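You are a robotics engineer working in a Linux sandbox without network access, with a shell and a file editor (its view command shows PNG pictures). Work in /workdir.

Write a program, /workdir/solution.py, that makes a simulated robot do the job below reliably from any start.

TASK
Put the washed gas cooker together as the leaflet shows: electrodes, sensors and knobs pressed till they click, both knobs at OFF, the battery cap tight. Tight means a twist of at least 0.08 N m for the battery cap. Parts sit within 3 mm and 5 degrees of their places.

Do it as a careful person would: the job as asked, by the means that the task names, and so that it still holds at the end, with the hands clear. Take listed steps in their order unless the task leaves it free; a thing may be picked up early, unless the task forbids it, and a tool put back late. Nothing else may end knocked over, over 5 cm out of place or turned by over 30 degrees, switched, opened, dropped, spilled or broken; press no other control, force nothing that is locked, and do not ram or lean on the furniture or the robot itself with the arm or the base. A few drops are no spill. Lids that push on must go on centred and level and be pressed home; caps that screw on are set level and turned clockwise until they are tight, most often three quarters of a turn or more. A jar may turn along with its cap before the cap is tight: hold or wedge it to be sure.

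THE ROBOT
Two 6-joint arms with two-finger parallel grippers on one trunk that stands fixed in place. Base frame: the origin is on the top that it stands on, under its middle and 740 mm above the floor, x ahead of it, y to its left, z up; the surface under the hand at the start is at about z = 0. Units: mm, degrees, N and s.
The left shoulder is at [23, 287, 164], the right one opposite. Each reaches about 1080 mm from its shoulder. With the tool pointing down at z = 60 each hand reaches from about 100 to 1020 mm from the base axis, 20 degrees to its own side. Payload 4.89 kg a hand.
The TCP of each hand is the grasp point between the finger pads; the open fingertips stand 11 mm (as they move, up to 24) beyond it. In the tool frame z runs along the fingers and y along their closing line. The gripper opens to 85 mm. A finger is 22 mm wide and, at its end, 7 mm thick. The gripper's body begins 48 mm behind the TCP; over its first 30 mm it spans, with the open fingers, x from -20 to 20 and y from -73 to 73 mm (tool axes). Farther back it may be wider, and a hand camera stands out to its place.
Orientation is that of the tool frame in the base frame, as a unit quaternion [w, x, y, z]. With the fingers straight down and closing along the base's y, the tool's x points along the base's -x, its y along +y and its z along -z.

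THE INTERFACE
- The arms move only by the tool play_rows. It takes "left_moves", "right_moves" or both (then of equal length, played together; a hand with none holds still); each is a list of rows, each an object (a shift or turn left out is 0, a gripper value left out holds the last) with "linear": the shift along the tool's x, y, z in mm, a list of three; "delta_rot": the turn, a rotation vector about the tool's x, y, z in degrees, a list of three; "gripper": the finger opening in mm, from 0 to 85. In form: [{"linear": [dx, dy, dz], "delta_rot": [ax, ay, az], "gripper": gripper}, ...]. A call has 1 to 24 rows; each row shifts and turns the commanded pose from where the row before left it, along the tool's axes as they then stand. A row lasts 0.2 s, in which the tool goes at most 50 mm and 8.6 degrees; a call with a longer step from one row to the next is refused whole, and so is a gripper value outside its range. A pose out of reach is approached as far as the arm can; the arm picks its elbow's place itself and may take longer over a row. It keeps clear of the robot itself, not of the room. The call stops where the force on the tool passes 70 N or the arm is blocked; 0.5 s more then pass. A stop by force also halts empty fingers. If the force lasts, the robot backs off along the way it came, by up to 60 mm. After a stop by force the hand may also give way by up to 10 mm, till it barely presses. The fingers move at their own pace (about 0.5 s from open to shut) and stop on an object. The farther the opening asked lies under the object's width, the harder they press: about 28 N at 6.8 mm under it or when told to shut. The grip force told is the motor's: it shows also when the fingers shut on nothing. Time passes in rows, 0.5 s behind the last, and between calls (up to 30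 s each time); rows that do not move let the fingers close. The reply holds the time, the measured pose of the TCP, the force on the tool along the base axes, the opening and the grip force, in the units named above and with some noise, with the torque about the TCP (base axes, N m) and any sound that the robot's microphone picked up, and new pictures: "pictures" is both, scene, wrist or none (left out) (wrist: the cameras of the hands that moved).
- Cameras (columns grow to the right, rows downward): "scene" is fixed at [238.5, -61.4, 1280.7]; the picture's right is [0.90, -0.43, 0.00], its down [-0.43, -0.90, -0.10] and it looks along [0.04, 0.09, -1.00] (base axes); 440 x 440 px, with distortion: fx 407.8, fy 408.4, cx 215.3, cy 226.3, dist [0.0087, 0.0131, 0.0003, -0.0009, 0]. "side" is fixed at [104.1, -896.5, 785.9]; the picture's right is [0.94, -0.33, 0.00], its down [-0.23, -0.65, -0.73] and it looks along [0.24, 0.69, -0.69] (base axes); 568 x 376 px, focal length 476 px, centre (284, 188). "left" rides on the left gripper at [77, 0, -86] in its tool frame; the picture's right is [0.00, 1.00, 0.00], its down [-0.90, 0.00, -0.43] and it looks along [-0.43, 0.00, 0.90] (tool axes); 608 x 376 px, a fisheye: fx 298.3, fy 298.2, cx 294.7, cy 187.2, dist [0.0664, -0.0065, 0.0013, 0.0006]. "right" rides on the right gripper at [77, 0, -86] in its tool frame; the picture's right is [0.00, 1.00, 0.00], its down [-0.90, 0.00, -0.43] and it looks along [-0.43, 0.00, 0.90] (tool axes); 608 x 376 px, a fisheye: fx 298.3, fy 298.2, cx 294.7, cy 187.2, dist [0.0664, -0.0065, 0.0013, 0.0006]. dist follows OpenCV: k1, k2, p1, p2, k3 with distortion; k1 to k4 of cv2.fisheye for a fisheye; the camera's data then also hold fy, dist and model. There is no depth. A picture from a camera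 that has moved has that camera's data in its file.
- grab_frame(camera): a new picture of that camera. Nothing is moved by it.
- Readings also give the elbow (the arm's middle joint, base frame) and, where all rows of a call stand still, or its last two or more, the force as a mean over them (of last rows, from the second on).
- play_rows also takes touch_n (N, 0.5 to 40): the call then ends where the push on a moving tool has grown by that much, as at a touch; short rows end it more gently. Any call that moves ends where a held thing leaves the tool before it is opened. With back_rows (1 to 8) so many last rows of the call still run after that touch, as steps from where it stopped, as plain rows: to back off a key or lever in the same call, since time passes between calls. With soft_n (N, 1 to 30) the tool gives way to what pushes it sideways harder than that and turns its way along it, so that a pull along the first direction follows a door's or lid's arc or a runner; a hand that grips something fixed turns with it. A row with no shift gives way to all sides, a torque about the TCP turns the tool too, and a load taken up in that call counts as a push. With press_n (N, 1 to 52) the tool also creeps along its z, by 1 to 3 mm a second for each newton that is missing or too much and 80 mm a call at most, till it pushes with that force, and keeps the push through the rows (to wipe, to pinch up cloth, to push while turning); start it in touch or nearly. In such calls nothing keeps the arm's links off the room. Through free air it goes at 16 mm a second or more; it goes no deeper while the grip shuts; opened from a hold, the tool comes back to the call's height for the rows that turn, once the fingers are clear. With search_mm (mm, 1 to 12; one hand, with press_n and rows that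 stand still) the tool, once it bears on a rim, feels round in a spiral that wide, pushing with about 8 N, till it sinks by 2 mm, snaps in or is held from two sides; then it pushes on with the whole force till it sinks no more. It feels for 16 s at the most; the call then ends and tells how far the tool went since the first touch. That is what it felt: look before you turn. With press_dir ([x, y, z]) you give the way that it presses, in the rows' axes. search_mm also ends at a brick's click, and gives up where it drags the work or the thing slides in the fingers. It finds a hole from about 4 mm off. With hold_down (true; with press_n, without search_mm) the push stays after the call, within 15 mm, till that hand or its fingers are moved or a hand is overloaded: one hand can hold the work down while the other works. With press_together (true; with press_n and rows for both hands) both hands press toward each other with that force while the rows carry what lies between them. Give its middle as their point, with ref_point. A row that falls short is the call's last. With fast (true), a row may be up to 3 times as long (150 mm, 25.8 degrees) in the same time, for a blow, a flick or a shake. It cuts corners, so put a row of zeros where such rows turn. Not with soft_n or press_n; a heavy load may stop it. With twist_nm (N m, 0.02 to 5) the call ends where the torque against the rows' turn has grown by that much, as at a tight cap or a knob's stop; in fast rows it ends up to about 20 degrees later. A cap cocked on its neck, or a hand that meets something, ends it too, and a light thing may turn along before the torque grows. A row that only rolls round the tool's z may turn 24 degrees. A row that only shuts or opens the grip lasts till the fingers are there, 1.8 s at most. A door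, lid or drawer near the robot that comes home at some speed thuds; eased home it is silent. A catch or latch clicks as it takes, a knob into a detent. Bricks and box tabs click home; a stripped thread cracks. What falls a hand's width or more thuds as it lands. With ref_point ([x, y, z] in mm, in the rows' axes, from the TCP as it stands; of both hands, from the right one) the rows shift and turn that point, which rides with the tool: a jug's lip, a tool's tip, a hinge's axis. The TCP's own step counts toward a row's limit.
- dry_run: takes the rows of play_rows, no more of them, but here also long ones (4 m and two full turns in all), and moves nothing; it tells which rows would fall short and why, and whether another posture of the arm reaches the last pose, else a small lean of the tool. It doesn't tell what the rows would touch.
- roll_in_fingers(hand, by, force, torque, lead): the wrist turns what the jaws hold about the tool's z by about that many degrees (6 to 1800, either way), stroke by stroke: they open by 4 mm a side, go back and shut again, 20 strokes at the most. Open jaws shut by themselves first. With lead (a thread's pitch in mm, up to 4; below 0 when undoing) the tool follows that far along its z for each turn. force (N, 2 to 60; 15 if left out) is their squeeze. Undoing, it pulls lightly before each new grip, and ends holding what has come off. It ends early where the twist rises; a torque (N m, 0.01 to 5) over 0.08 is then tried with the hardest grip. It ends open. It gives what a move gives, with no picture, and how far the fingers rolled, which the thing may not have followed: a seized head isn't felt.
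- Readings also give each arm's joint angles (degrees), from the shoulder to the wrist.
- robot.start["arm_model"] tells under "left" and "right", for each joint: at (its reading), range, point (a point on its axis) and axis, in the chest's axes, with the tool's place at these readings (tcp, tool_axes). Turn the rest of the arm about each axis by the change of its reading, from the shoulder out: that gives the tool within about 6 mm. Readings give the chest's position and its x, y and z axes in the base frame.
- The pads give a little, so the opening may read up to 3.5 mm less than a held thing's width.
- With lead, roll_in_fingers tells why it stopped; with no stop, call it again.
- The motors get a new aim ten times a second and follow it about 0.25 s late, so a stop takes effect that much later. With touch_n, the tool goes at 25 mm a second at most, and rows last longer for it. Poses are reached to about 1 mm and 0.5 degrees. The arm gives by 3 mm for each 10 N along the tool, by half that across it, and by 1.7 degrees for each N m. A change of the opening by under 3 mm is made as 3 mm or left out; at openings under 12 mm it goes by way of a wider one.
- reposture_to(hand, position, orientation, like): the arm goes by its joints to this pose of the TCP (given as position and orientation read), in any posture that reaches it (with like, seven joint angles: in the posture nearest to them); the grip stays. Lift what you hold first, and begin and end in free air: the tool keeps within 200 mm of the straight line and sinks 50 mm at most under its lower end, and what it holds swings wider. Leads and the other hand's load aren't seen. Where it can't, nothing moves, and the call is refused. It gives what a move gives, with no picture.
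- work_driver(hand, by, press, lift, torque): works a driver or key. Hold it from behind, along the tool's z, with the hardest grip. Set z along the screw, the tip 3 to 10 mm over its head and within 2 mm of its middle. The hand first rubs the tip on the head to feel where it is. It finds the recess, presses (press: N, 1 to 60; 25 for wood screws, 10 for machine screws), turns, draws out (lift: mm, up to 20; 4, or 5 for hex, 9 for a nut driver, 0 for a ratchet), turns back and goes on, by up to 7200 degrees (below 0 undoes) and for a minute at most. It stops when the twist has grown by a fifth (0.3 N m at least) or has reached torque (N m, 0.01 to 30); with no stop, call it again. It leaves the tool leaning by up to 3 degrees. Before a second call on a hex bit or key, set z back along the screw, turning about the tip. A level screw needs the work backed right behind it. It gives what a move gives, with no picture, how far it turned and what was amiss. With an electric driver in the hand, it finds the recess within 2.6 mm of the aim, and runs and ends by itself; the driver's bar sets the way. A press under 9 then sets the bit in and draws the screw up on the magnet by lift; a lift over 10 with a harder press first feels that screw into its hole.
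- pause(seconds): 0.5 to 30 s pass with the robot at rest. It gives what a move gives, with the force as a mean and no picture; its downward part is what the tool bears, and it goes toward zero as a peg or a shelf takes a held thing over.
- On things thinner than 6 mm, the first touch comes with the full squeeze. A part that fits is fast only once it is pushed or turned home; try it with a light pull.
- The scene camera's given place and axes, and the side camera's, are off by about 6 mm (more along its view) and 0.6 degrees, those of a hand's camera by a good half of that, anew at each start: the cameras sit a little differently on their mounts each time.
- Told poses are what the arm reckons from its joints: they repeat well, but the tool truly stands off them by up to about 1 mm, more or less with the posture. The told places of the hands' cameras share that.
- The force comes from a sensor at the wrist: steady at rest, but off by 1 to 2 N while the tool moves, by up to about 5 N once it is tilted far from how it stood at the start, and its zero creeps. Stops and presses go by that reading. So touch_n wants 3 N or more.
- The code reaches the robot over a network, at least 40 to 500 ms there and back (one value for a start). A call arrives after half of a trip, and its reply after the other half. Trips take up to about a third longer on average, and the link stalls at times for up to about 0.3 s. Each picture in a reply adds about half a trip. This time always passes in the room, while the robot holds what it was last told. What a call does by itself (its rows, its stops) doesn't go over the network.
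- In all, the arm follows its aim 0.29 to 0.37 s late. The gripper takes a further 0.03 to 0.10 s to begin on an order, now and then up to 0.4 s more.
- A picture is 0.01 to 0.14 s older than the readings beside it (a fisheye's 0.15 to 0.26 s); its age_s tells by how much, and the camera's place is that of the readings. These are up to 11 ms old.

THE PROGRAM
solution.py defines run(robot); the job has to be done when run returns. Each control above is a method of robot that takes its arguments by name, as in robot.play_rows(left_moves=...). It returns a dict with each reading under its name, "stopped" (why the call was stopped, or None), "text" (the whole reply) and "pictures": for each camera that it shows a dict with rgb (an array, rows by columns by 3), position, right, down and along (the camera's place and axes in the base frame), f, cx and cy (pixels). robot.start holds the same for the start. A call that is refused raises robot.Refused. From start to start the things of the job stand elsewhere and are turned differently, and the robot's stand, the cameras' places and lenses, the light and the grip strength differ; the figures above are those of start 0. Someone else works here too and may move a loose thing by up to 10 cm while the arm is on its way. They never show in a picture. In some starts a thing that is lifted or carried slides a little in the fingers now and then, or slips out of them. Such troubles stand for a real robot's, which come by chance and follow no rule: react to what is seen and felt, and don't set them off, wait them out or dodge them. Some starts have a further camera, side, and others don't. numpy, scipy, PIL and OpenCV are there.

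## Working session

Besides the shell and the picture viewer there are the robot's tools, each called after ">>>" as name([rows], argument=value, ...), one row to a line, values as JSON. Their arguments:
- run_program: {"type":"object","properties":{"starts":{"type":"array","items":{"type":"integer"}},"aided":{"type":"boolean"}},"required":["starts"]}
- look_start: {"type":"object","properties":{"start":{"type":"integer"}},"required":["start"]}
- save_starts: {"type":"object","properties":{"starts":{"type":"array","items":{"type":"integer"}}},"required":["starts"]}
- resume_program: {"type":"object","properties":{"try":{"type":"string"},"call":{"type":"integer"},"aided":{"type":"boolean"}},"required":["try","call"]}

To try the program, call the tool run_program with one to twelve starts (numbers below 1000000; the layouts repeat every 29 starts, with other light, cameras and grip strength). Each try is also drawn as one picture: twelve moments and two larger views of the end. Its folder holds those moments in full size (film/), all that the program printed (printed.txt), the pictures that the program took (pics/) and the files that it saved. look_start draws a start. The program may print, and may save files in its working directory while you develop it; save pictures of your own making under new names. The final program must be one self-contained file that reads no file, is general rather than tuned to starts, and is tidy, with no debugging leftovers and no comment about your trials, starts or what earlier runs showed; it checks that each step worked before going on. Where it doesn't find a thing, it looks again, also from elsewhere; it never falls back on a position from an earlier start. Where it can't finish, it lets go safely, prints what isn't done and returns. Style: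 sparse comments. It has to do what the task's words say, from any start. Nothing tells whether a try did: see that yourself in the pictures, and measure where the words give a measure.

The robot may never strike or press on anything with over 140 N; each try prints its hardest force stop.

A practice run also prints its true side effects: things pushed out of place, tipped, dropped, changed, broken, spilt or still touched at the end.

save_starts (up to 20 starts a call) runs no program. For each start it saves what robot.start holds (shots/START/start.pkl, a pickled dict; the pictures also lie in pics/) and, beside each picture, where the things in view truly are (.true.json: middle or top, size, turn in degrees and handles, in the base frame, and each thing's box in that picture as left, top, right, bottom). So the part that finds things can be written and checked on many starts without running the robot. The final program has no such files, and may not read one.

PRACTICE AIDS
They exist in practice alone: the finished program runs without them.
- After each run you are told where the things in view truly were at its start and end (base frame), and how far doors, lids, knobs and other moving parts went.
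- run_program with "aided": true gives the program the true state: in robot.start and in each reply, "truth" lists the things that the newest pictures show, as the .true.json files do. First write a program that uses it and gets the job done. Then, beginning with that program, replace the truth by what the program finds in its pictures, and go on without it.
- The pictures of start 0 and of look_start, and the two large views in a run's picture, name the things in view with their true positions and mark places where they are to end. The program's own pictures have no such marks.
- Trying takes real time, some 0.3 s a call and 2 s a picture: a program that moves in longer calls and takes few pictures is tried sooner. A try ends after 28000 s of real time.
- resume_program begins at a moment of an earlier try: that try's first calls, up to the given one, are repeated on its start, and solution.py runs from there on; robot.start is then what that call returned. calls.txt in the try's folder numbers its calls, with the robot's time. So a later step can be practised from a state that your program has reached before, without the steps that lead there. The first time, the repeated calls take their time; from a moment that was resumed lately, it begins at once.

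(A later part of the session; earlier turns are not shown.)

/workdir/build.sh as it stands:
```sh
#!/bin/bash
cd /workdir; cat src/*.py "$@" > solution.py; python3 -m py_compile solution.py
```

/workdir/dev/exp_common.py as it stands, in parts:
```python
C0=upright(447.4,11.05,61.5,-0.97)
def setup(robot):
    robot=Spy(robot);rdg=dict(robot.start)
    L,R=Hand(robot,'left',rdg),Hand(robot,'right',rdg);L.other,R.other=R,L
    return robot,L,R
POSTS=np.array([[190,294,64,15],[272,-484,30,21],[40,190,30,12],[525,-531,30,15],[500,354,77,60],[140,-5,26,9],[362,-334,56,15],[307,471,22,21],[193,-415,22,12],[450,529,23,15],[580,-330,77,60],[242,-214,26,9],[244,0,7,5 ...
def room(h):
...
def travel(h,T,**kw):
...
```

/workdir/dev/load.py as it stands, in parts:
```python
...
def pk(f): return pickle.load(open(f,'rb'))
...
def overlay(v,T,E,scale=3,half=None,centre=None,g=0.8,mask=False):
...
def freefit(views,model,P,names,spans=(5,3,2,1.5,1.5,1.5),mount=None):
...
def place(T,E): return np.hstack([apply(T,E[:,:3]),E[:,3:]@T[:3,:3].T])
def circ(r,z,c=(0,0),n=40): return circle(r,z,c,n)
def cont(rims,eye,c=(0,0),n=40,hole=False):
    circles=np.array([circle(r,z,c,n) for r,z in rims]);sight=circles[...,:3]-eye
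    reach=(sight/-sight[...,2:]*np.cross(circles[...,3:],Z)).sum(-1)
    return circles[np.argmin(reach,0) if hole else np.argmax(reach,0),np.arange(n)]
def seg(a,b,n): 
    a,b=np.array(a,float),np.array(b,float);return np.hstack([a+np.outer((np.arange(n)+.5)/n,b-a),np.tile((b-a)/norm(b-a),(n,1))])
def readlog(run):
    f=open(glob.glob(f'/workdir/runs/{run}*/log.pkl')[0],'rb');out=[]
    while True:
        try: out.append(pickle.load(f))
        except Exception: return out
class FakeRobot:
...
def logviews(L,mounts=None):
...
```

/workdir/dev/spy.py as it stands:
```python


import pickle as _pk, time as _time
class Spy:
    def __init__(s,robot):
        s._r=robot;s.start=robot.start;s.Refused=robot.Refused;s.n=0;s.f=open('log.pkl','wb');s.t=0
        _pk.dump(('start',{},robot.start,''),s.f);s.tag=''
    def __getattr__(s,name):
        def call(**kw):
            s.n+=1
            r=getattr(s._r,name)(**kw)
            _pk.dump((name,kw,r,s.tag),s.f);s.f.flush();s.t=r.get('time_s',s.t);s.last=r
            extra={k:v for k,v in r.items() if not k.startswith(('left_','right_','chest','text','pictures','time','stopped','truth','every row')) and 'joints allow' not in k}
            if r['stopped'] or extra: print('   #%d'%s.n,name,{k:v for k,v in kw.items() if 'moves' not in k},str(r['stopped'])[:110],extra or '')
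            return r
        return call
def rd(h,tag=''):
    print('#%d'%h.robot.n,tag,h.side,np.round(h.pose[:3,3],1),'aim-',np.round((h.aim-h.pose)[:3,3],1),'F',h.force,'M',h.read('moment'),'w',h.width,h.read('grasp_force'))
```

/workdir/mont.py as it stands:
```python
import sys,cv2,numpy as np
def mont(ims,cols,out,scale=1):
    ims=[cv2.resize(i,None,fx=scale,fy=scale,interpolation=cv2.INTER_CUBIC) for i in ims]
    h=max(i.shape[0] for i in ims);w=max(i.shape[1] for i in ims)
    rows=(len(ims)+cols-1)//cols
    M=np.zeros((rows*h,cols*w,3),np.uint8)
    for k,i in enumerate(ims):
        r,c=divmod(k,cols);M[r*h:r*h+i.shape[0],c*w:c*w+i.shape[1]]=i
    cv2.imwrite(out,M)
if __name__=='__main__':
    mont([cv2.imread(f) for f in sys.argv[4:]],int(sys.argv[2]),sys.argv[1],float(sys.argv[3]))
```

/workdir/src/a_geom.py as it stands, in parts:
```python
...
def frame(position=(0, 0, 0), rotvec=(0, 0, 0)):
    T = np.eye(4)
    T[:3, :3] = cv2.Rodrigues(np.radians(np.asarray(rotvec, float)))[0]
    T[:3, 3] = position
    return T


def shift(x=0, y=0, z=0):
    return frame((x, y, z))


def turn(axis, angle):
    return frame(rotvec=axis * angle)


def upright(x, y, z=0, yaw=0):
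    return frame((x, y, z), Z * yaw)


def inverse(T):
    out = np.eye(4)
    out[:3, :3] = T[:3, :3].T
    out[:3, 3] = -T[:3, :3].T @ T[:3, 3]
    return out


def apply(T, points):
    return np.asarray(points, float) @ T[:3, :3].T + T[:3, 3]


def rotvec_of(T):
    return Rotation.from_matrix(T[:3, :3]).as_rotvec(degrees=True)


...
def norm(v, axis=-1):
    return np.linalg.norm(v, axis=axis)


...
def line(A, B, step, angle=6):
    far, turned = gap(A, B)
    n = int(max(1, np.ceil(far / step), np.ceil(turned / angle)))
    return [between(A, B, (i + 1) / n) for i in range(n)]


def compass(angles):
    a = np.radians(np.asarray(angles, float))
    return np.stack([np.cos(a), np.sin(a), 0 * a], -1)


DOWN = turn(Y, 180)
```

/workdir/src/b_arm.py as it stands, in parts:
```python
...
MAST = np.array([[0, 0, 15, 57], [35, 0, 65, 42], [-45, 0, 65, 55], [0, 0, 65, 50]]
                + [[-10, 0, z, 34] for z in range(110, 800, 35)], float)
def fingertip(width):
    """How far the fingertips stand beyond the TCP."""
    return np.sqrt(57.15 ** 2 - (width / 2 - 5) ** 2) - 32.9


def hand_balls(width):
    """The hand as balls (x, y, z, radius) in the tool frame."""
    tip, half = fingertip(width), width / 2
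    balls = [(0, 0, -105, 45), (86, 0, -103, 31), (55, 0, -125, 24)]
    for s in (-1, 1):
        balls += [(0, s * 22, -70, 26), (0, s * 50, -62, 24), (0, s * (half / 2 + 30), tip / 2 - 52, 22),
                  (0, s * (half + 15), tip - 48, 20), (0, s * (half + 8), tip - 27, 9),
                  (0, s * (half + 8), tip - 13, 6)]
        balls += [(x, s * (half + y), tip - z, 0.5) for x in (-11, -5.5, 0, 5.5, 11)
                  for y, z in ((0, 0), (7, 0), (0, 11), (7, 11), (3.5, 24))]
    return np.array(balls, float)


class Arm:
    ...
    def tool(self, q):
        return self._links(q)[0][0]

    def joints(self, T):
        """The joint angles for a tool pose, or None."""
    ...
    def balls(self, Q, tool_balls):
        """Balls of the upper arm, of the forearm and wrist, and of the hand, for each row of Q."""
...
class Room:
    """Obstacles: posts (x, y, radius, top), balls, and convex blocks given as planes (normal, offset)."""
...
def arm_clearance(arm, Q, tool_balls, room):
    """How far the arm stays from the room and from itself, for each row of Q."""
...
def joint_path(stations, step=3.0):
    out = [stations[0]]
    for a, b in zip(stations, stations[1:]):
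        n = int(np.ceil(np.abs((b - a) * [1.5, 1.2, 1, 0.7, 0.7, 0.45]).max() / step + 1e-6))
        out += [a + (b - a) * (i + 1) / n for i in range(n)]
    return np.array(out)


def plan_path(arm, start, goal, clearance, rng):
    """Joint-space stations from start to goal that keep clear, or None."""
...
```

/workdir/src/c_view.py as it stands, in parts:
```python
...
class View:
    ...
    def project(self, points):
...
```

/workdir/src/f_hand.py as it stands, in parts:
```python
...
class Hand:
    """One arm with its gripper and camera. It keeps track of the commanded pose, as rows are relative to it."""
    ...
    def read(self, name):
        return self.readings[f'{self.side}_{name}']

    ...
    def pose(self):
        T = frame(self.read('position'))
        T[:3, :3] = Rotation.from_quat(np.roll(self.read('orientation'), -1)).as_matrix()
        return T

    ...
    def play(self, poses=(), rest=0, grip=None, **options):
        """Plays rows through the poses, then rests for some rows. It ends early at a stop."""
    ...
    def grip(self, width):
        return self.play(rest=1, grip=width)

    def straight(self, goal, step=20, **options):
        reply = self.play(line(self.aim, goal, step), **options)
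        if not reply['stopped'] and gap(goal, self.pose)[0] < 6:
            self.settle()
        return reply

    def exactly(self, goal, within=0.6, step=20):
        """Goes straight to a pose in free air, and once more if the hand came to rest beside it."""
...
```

View /workdir/v/a.png

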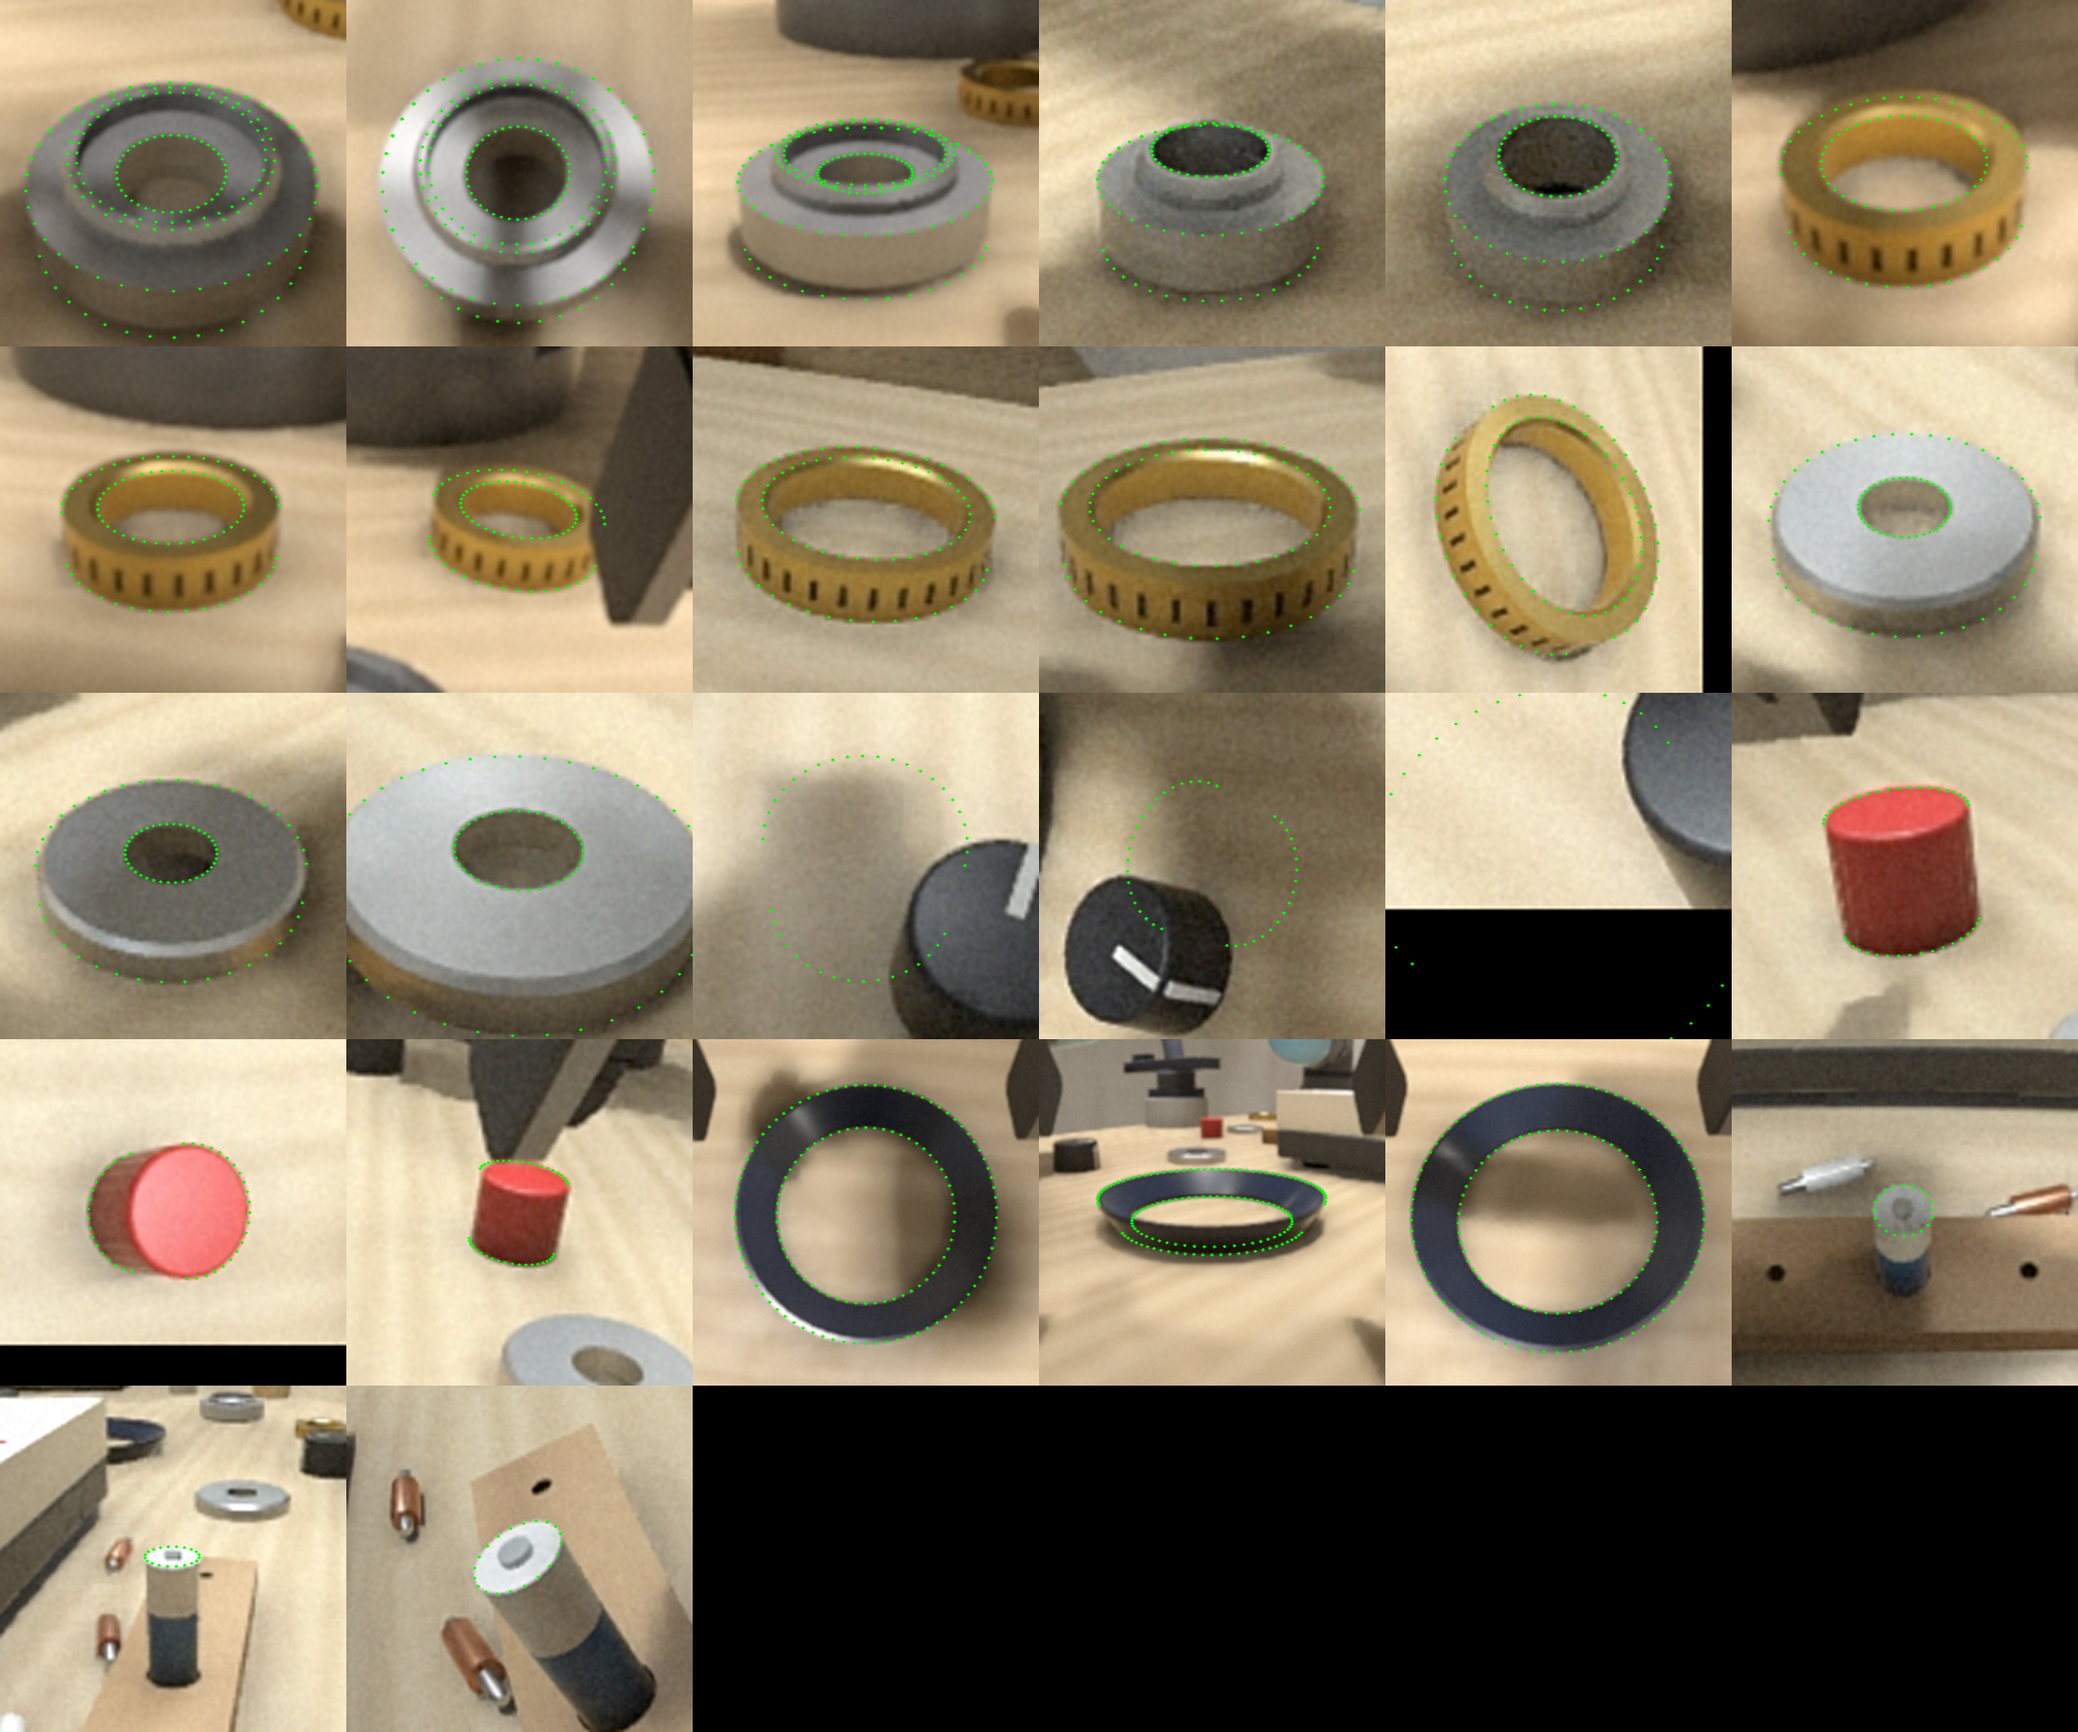

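```bash
cd /workdir && cat >> dev/load.py <<'E'
def unproj(v,uv,z):
    from scipy.optimize import least_squares
    g=v.eye+v.pose[:3,2]*(z-v.eye[2])/v.pose[2,2]
    return least_squares(lambda p:v.project(np.array([*p,z]))-uv,g[:2]).x
E
cat > dev/m_parts2.py <<'E'
exec(open('/workdir/dev/load.py').read())
L=readlog('007');V=logviews(L,pk('dev/mounts0.pkl'))
ims=[]
def part(name,idx,P,f,half=60,first=(8,5,3),size=480,fix=()):
    vs=[V[i] for i in idx]
    def mod(P,eye):
        T=upright(P['x'],P['y'],0,P.get('yaw',0));return place(T,np.vstack(f(P,apply(inverse(T),eye))))
    print(name);freefit(vs,mod,P,[k for k in ('x','y','yaw') if k in P],first);freefit(vs,mod,P,[k for k in P if k not in fix],(3,2,2,1.5,1.5,1.5))
    for v in vs[:4]: ims.append(cv2.resize(overlay(v,np.eye(4),mod(P,v.eye),size/2/half*1.0,half),(size,size)))
k=unproj(V[22],np.array([607,375])-np.array([1752-1338,207])/1.1,23);print(k)
part('knob',[22,25,20],dict(x=k[0],y=k[1],R=19,h=23),lambda P,e:[cont([(P['R'],0),(P['R'],P['h'])],e)],first=(12,8,5,3),half=48)
def pin(P,e):
    out=[];z=P['R']
    for r,a,b in((P['R'],P['a'],P['b']),(P['rs'],P['s'],P['a']),(P['rt'],P['b'],P['t'])):
        n=np.cross(X,e-[0,0,z]);n/=norm(n)
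        out+=[seg(np.array([a+1,0,z])+s*r*n,np.array([b-1,0,z])+s*r*n,10) for s in(-1,1)]
    d=e-[0,0,z];d[0]=0;d/=norm(d);n=np.cross(X,d)
    for r,x,sg,lo in((P['R'],P['a'],-1,45),(P['R'],P['b'],1,45),(P['rs'],P['s'],-1,0),(P['rt'],P['t'],1,0)):
        side=-1 if (e[0]-x)*sg>0 else 1
        a=np.radians(np.r_[np.linspace(-70,-lo,3),np.linspace(lo,70,3)])[:,None]
        out.append(np.hstack([[x,0,z]+r*(side*np.cos(a)*d+np.sin(a)*n),-side*np.sin(a)*d+np.cos(a)*n]))
    return out
part('pin',[24,22,25],dict(x=257.5,y=154,yaw=-45,R=4.5,a=-8,b=11,s=-16.5,t=16.5,rs=2.2,rt=1.5),pin,40,fix=('a',))
def rack(P,e):
    a,b,h=P['a'],P['b'],P['h']
    return [seg((-a,s*b,h),(a,s*b,h),10) for s in(-1,1)]+[seg((s*a,-b,h),(s*a,b,h),30) for s in(-1,1)]+[circ(P['r'],h,(0,y),12) for y in(-P['y2'],-P['y1'],P['y1'],P['y2'])]
part('rack',[25,26,24,28],dict(x=245,y=0,yaw=0,a=18,b=85,h=18,r=2.8,y1=34,y2=68),rack,120,first=(10,8,6))
def ps(P,e):
    out=[cont([(P['Ro'],P['z0']),(P['Ro'],P['z1'])],e,n=60),cont([(P['Ri'],P['z0']),(P['Ri'],P['z1'])],e,n=60,hole=True)]
    for k in range(4):
        T=turn(Z,90*k);ee=apply(inverse(T),e);s=np.sign(ee[1]);t=P['t']
        out+=[place(T,np.vstack([seg((P['r0'],-s*t,P['H']),(P['r1'],-s*t,P['H']),12),seg((P['r0'],s*t,P['h']),(P['r2']-3,s*t,P['h']),10),seg((P['r0'],-t,P['H']),(P['r0'],t,P['H']),3),seg((P['r1'],-t,P['H']),(P['r1'],t,P['H']),3),seg((P['r2'],s*t,P['z1']+3),(P['r2'],s*t,P['h']-3),6)]))]
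    return out
part('ps',[14,15,16],dict(x=580.5,y=-330,yaw=13,Ro=76,Ri=68,z0=11,z1=18,t=2.5,r0=30,r1=76,r2=66,H=59,h=48),ps,120)
mont(ims,4,'v/a.png')
E
python3 dev/m_parts2.py
```

```text
[165.50168139 173.21193076]
knob
met 0.45 rms 0.52 x=165.74 y=174.47
met 0.62 rms 0.28 x=164.91 y=173.55 R=19.95 h=20.02
pin
met 0.5 rms 0.62 x=258.38 y=153.80 yaw=-44.15
met 0.71 rms 0.23 x=258.81 y=153.80 yaw=-43.95 R=4.17 b=10.89 s=-16.99 t=15.64 rs=1.48 rt=0.96
rack
met 0.56 rms 0.7 x=245.18 y=3.76 yaw=0.12
met 0.73 rms 0.24 x=245.32 y=2.59 yaw=0.05 a=18.00 b=87.42 h=17.62 r=2.52 y1=33.42 y2=69.31
ps
met 0.58 rms 0.56 x=579.91 y=-331.08 yaw=12.62
met 0.82 rms 0.2 x=580.45 y=-330.96 yaw=12.68 Ro=75.49 Ri=67.64 z0=10.50 z1=17.39 t=2.55 r0=30.49 r1=75.34 r2=67.22 H=58.19 h=46.72
```

View /workdir/v/a.png

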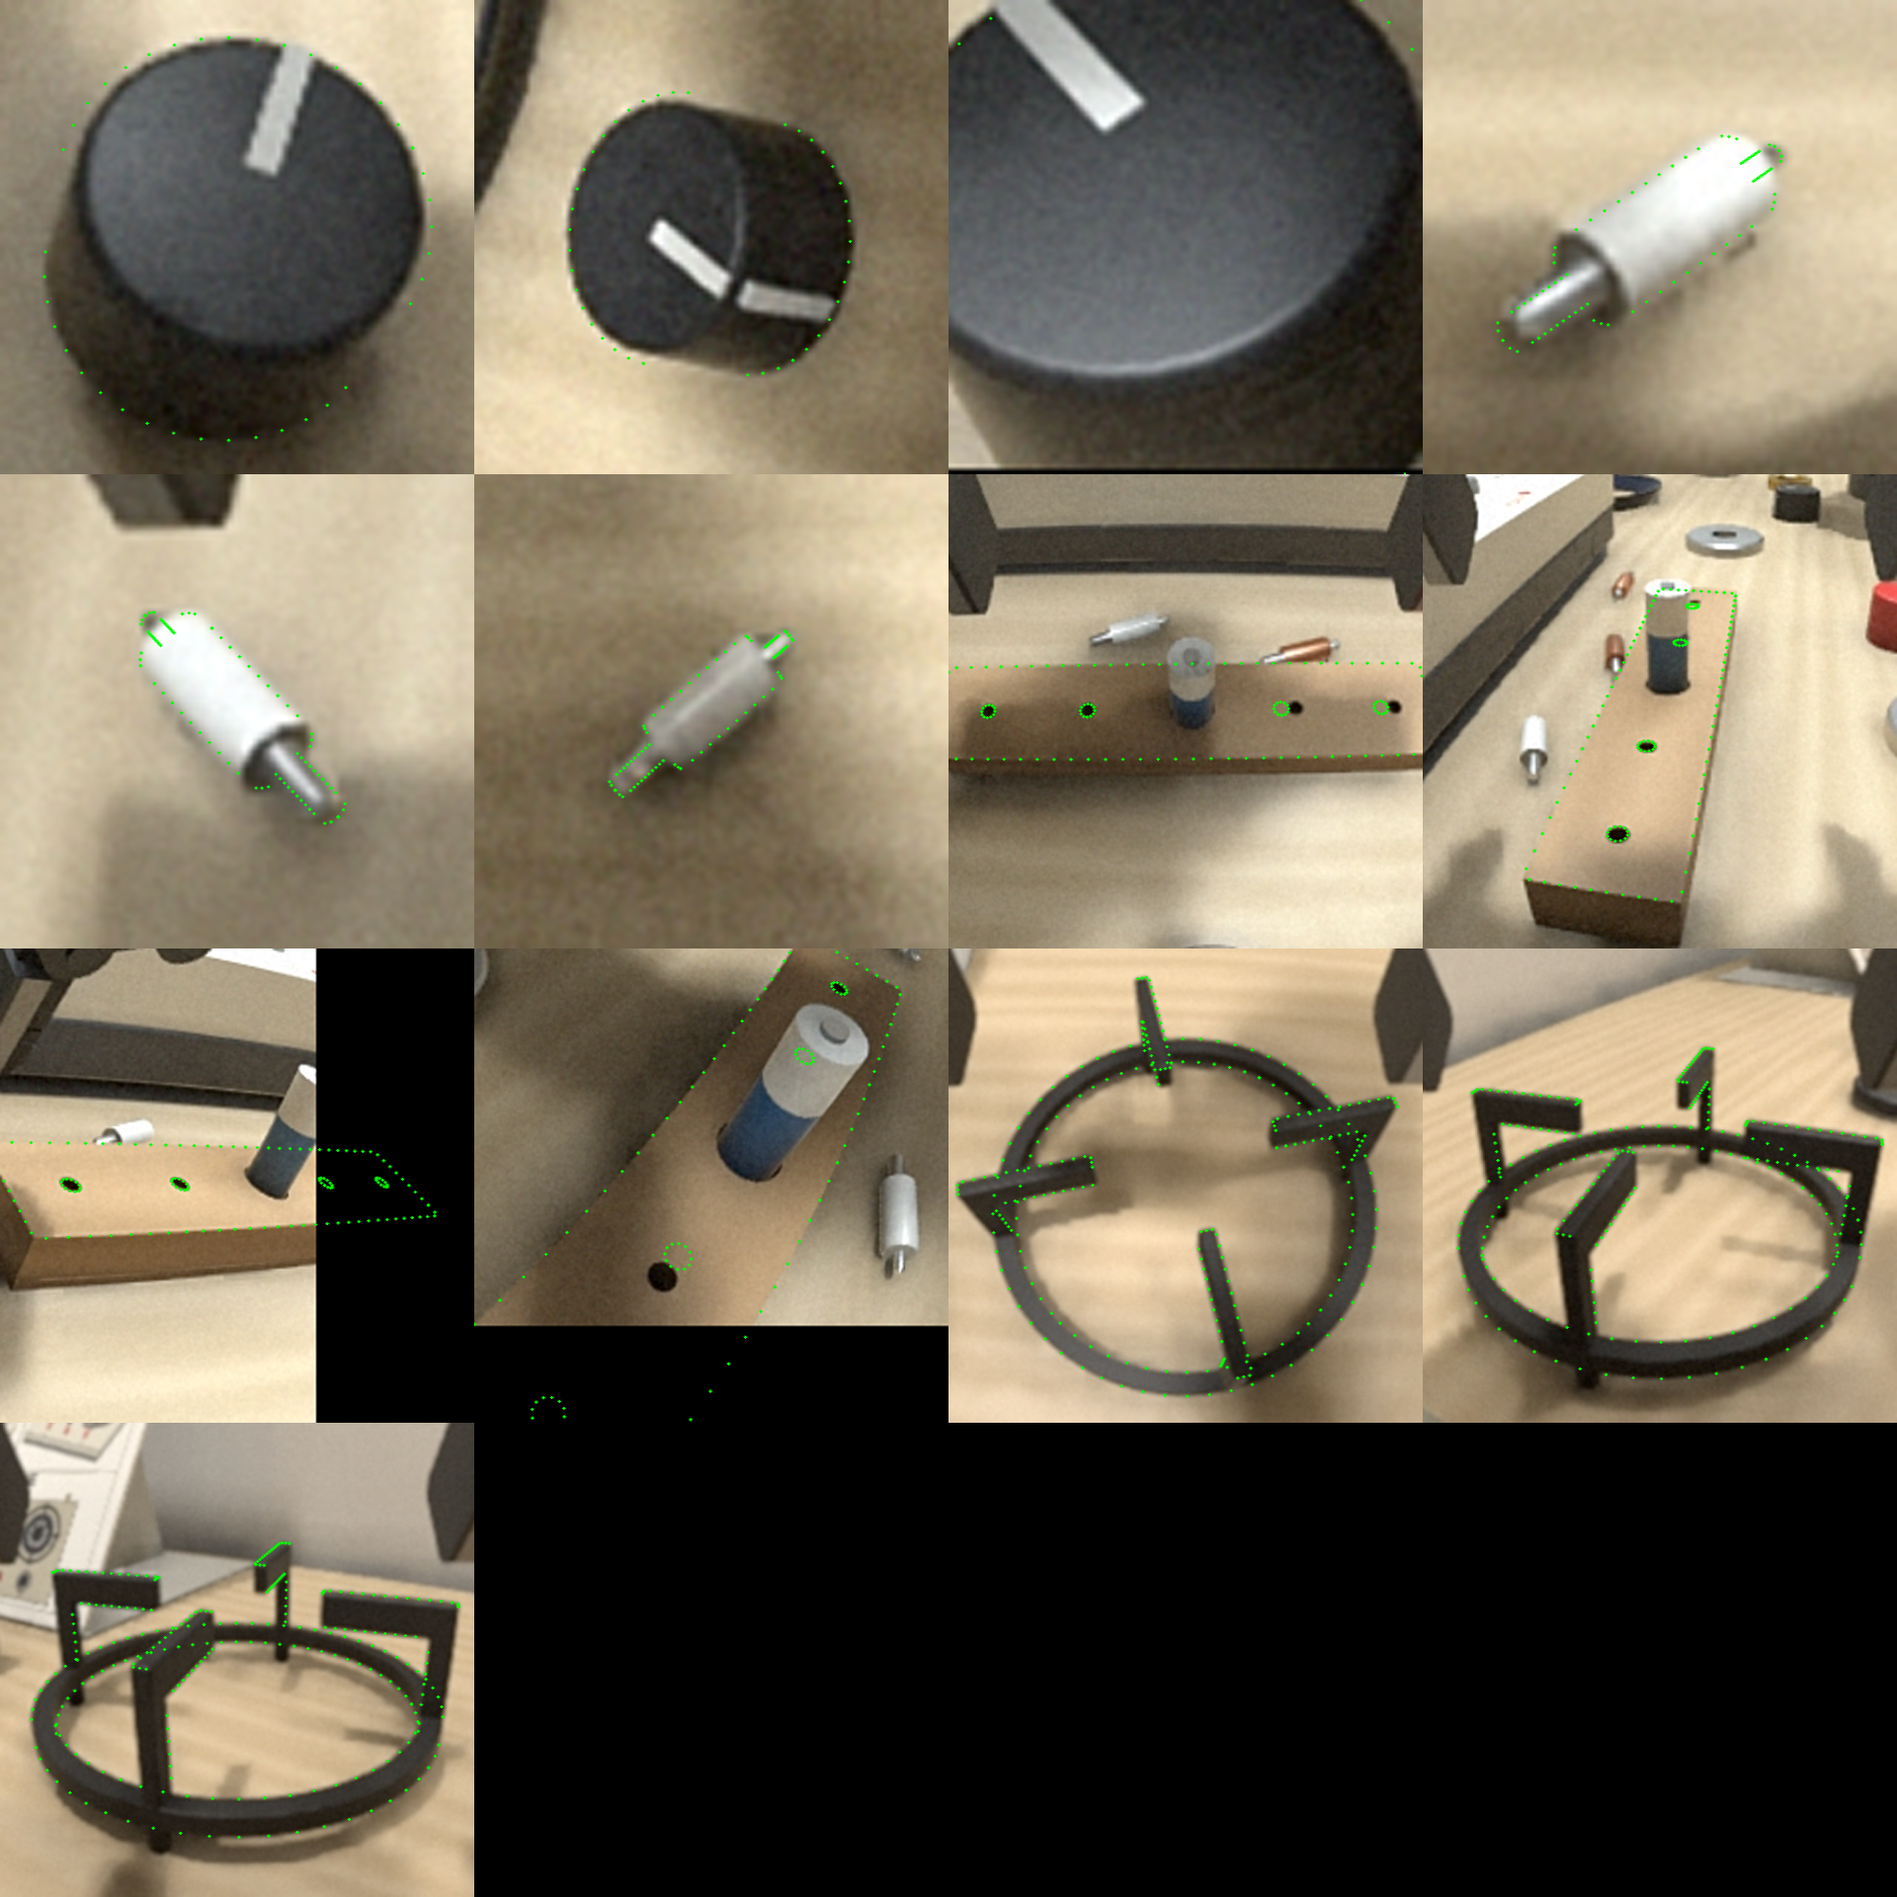

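```bash
cd /workdir && grep -h -i "fall short\|in reach" runs/00[3-6]*/printed.txt | cut -c1-600 | head -8; cat > dev/t3.py <<'E'
exec(open('/workdir/dev/load.py').read())
L=readlog('007');fr=FakeRobot(L[0][2])
for n,s in((26,'right'),(36,'left')):
    h=Hand(fr,s,dict(L[n][2]));q=h.joints;print(q,h.pose[:3,3]);print(L[n][2]['text'][:1500])
    near,far,hand=[g[0] for g in h.arm.balls(q,hand_balls(85))]
    for nm,a in(('far',far),('hand',hand)):
        for nm2,b in(('near',near),('col',h.arm.column),('mast',MAST)):
            d=norm(a[:,None,:3]-b[None,:,:3])-a[:,None,3]-b[None,:,3]
            if nm=='far' and nm2=='near': d[:5]=999
            print(nm,nm2,round(d.min(),1),np.unravel_index(d.argmin(),d.shape))
E
python3 dev/t3.py
```

```text
[193, -415, 30] {'stopped': None, 'right hand would fall short': "row 2 (row 2: the arm would meet the robot's body; short by 131.0 mm and 0.0 degrees; no clear posture reaches the last pose from here; it does with the tool turned by [0.0, 30.0, 0.0] degrees about the base axes)", 'pictures': {}} right hand would fall short: row 2 (row 2: the arm would meet the robot's body; short by 131.0 mm and 0.0 degrees; no clear posture reaches the last pose from here; it does with the tool turned by [0.0, 30.0, 0.0] degrees about the base axes)
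[240, -420, 30] {'stopped': None, 'right hand would fall short': "row 1, 2 (row 1: the arm would meet the robot's body; short by 7.0 mm and 0.0 degrees; no clear posture reaches the last pose from here; it does with the tool turned by [0.0, 15.0, 0.0] degrees about the base axes)", 'pictures': {}} right hand would fall short: row 1, 2 (row 1: the arm would meet the robot's body; short by 7.0 mm and 0.0 degrees; no clear posture reaches the last pose from here; it does with the tool turned by [0.0, 15.0, 0.0] degrees about the base axes)
[270, -420, 30] {'stopped': None, 'right hand would fall short': "row 1, 2 (row 1: the arm would meet the robot's body; short by 7.0 mm and 0.0 degrees; no clear posture reaches the last pose from here; it does with the tool turned by [-15.0, 0.0, 0.0] degrees about the base axes)", 'pictures': {}} right hand would fall short: row 1, 2 (row 1: the arm would meet the robot's body; short by 7.0 mm and 0.0 degrees; no clear posture reaches the last pose from here; it does with the tool turned by [-15.0, 0.0, 0.0] degrees about the base axes)
[183, -420, 30] {'stopped': None, 'every row is in reach': '', 'pictures': {}} every row is in reach
[183, -420, 30] {'stopped': None, 'every row is in reach': '', 'pictures': {}} every row is in reach
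[193, -415, 30] {'stopped': None, 'left hand would fall short': 'row 2, 3 (row 2: the arm would meet the other arm; short by 30.0 mm and 0.0 degrees; no clear posture reaches the last pose from here; it does with the tool turned by [-21.0, 21.0, 0.0] degrees about the base axes)', 'pictures': {}} left hand would fall short: row 2, 3 (row 2: the arm would meet the other arm; short by 30.0 mm and 0.0 degrees; no clear posture reaches the last pose from here; it does with the tool turned by [-21.0, 21.0, 0.0] degrees about the base axes)
[0, 0, 200] {'stopped': None, 'left hand would fall short': "row 2 (row 2: the arm would meet the robot's body; short by 69.0 mm and 0.0 degrees; no clear posture reaches the last pose from here; it does with the tool turned by [-15.0, 0.0, 0.0] degrees about the base axes)", 'pictures': {}} left hand would fall short: row 2 (row 2: the arm would meet the robot's body; short by 69.0 mm and 0.0 degrees; no clear posture reaches the last pose from here; it does with the tool turned by [-15.0, 0.0, 0.0] degrees about the base axes)
[30, 100, 30] {'stopped': None, 'left hand would fall short': "row 2 (row 2: the arm would meet the robot's body; short by 11.0 mm and 0.0 degrees; no clear posture reaches the last pose from here; it does with the tool turned by [-30.0, 0.0, 0.0] degrees about the base axes)", 'pictures': {}} left hand would fall short: row 2 (row 2: the arm would meet the robot's body; short by 11.0 mm and 0.0 degrees; no clear posture reaches the last pose from here; it does with the tool turned by [-30.0, 0.0, 0.0] degrees about the base axes)
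[  -7.5  -41.2  134.3   70.1   80.7 -159.3] [ 191.8 -262.6  203.9]
time_s: 75.0
left_position: [420.0, 329.6, 299.7]
left_orientation: [0.002, 0.345, 0.939, -0.001]
left_contact_force: [-0.2, 0.2, -1.0]
left_moment: [-0.02, -0.04, -0.02]
left_width: 85.2
left_grasp_force: 0.0
left_joint angles: [-7.1, -20.1, 0.0, 113.3, 93.3, 89.9, -47.4]
left_elbow: [-83.8, 395.0, 563.1]
right_position: [191.8, -262.6, 203.9]
right_orientation: [-0.056, 0.943, -0.254, -0.206]
right_contact_force: [-0.2, -0.5, 0.5]
right_moment: [0.03, -0.07, 0.0]
right_width: 84.8
right_grasp_force: 0.1
right_joint angles: [-7.5, -41.2, 0.0, 134.3, 70.1, 80.7, -159.3]
right_elbow: [-215.9, -377.0, 484.0]
right hand out of reach, approached as far as the arm can: row 1 (row 1: the arm would meet the robot's body; short by 39.0 mm and 0.0 degrees)
right joints allow a turn about the tool's z of: [0.0, -10.0]
chest position: [0.1, -0.2, 164.1]
chest axes: [[1.0, 0.0, 0.0], [0.0, 1.0, 0.0], [0.0, 0.0, 1.0]]
far near 136.1 (np.int64(14), np.int64(1))
far col 174.6 (np.int64(14), np.int64(3))
far mast 270.8 (np.int64(10), np.int64(14))
hand near 17.3 (np.int64(41), np.int64(1))
hand col 82.9 (np.int64(37), np.int64(3))
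hand mast 261.1 (np.int64(10), np.int64(1))
[  19.   -26.5  150.5   94.9   74.1 -148. ] [ 98.7 194.7  73.2]
time_s: 114.3
left_position: [98.7, 194.7, 73.2]
left_orientation: [0.014, 0.949, 0.143, -0.282]
left_contact_force: [1.6, -0.4, 0.8]
left_moment: [0.12, 0.06, 0.01]
left_width: 85.2
left_grasp_force: 0.1
left_joint angles: [19.0, -26.5, 0.0, 150.5, 94.9, 74.1, -148.0]
left_elbow: [-121.9, 475.0, 544.1]
left hand out of reach, approached as far as the arm can: row 19 (row 19: the arm would meet the robot's body; short by 19.0 mm and 5.0 degrees)
right_position: [449.6, -500.1, 300.5]
right_orientation: [0.001, 0.0, 1.0, 0.0]
right_contact_force: [-0.2, 0.2, -1.0]
right_moment: [-0.02, -0.01, 0.01]
right_width: 84.8
right_grasp_force: 0.1
right_joint angles: [-31.4, -15.9, 0.0, 110.3, 94.5, 89.9, -31.3]
right_elbow: [-36.0, -353.0, 573.0]
left joints allow a turn about the tool's z of: [20.0, 0.0]
chest position: [0.1, -0.2, 164.1]
chest axes: [[1.0, 0.0, 0.0], [0.0, 1.0, 0.0], [0.0, 0.0, 1.0]]
far near 74.6 (np.int64(14), np.int64(1))
far col 89.2 (np.int64(7), np.int64(3))
far mast 205.2 (np.int64(14), np.int64(1))
hand near 21.8 (np.int64(6), np.int64(1))
hand col 88.5 (np.int64(6), np.int64(2))
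hand mast 114.1 (np.int64(41), np.int64(1))
```

```bash
cd /workdir && python3 - <<'E'
import re
s=open('src/b_arm.py').read()
s=s.replace("balls = [(0, 0, -105, 45), (86, 0, -103, 31), (55, 0, -125, 24)]","balls = [(0, 0, -108, 44), (82, 0, -98, 24), (55, 0, -116, 16), (-44, 0, -100, 26)]")
open('src/b_arm.py','w').write(s)
s=open('dev/exp_common.py').read()
s=s.replace("[190,160,20,25],[110,-60,15,24]","[165,174,20,25],[150,-87,15,24]")
s+='''
def tr(r,name):
    for t in r.get('truth',[]) if isinstance(r.get('truth'),list) else r.get('truth',{}).get('things',[]):
        if name in t['name']: print('     truth',t['name'],t['centre'],'yaw',t['yaw'],'tilt',t['tilt'],t['foot_top_z'])
def snap(h,name,tag=''):
    h.robot.tag=tag;r=h.play(rest=2,pictures='wrist');rd(h,tag);tr(r,name);h.robot.tag='';return r
def tips(p,yaw,w,lean=0,roll=0): return upright(*p,yaw)@turn(X,roll)@turn(Y,lean)@DOWN@shift(z=-fingertip(w))
def touch(h,d,n=3,step=2):
    r=h.play(line(h.aim,shift(z=-d)@h.aim,step),touch_n=n);rd(h,'touch');return r
def up(h,d): h.straight(shift(z=d)@h.aim)
'''
open('dev/exp_common.py','w').write(s)
E
cat > dev/e2.py <<'E'
def campaign(robot,h,N):
    rng=np.random.default_rng(1);out=[];tb=hand_balls(85);rm=Room(np.array([[2000,0,1,1.]]),[],MAST);cl=lambda Q:arm_clearance(h.arm,Q,tb,rm)
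    while len(out)<N:
        c=h.arm.base*[1,1,0] if len(out)%4 else np.zeros(3)
        az=rng.uniform(-80,100) if len(out)%4 else rng.uniform(-110,70);u=compass(az)
        R=turn(np.cross(Z,compass(az+rng.uniform(-60,60))),rng.uniform(0,45))@upright(0,0,0,rng.uniform(-180,180))@DOWN
        z=rng.choice([25,40,80,130,200])
        A,B=frame(c+u*(330 if len(out)%4 else 230)+Z*z)@R,frame(c+u*(70 if len(out)%4 else 20)+Z*z)@R
        q=h.arm.joints(A)
        if q is None or cl(q)[0]<min(40,z-15)-12: continue
        st=plan_path(h.arm,h.joints,q,cl,rng)
        if st is None: continue
        Q=joint_path(st,1);P=[h.aim]+[h.arm.tool(Q[i]) for i in np.linspace(0,len(Q)-1,9).astype(int)[1:-1]]+[A,B]
        rows=[{'linear':D[:3,3].tolist(),'delta_rot':rotvec_of(D).tolist()} for D in (inverse(a)@b for a,b in zip(P,P[1:]))]
        r=robot._r.dry_run(**{h.side+'_moves':rows});robot.n+=1
        out.append((A,B,r.get(h.side+' hand would fall short')))
    _pk.dump(out,open('dry.pkl','wb'))
def run(robot):
    robot,L,R=setup(robot)
    print(str(robot.start.get('truth'))[:300])
    travel(L,tool((420,500,300),-40))
    campaign(robot,R,240)
    c=np.array([362.7,-334.5,0])
    def recentre(r,name,c):
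        T=r['truth'] if isinstance(r['truth'],list) else r['truth']['things']
        T=[t for t in T if name in t['name'] and norm(np.array(t['centre'])[:2]-c[:2])<120]
        return np.array([T[0]['centre'][0]+.5,T[0]['centre'][1]-.4,0]) if T else c
    for roll,rad,z,w in ((0,48,1,26),(20,48.5,4.5,20),(35,49.5,7,16)):
        G=tips(c+[0,-rad,z],0,w,roll=roll);R.grip(w)
        travel(R,G@shift(z=-50));R.exactly(G@shift(z=-8));R.play(line(R.aim,G,2),touch_n=3);snap(R,'small spill','open%d'%roll)
        R.grip(0);snap(R,'small spill','shut%d'%roll);up(R,50);snap(R,'small spill','up%d'%roll);R.play(rest=15);snap(R,'small spill','later%d'%roll)
        up(R,-25);touch(R,25);snap(R,'small spill','down');R.grip(w);R.straight(R.aim@shift(z=-50));c=recentre(snap(R,'small spill','left'),'small spill',c)
    G=tips(c+[0,0,.6],0,63);R.grip(56);travel(R,G@shift(z=-50));R.exactly(G@shift(z=-8));R.straight(G,3);snap(R,'small spill','inside')
    R.grip(75);snap(R,'small spill','inside open');up(R,50);snap(R,'small spill','inside up');R.play(rest=15);snap(R,'small spill','later');up(R,-40);touch(R,10);R.grip(50);up(R,50);snap(R,'small spill','left')
    c=np.array([580.4,-331,0]);yaw=12.7
    G=tips(c-compass(yaw)*41+Z*42,yaw,10);R.grip(20);travel(R,G@shift(z=-40));R.exactly(G,step=8);snap(R,'pan','fin');R.grip(0);snap(R,'pan','fin shut');up(R,50);snap(R,'pan','fin up');R.play(rest=20);snap(R,'pan','later')
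    up(R,-30);touch(R,20);R.grip(20);up(R,40);c=recentre(snap(R,'pan','left'),'pan',c)
    G=tips(c+Z*47,yaw,46);R.grip(34);travel(R,G@shift(z=-40));R.exactly(G,step=8);snap(R,'pan','in');R.grip(58);snap(R,'pan','in open');up(R,50);snap(R,'pan','in up');R.play(rest=20);snap(R,'pan','later')
    up(R,-35);touch(R,15);R.grip(30);up(R,40);snap(R,'pan','left')
    travel(R,tool((450,-500,300),0))
    # pin
    pin=upright(258.8,153.8,4.4,-44);lean=30
    G=pin@shift(x=6.5,z=-3.9)@turn(Y,lean)@upright(0,0,0,180)@DOWN@shift(x=-11,z=-fingertip(10))
    print(G.round(2));L.grip(20)
    travel(L,G@shift(z=-45));snap(L,'electrode','hover');L.exactly(shift(z=6)@G);touch(L,8);snap(L,'electrode','at');L.grip(0);snap(L,'electrode','shut')
    held=inverse(L.pose)@pin;up(L,60);snap(L,'electrode','up')
    s=apply(C0,np.array([40,103,15.5])+compass(45)*38.5)
    for az in (0,-20,20,-40,40,-60):
        P=upright(*s,az+180)@shift(z=17)@turn(Y,-90);T=P@inverse(held)
        if T[0,2]<0: P=upright(*s,az)@shift(z=17)@turn(Y,-90);T=P@inverse(held)
        print(T.round(2))
        if travel(L,shift(z=30)@T): break
    snap(L,'electrode','over');L.exactly(shift(z=3)@T);snap(L,'electrode','near');touch(L,14);snap(L,'electrode','touched')
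    r=L.play(rest=10,press_n=20,press_dir=(L.aim[:3,:3].T@-Z).tolist());print(r['text'][-400:]);snap(L,'electrode','pressed')
    L.aim=L.pose;L.grip(22);L.straight(L.aim@shift(z=-50));snap(L,'electrode','left')
E
./build.sh dev/spy.py dev/exp_common.py dev/e2.py
```

```text
(no output)
```

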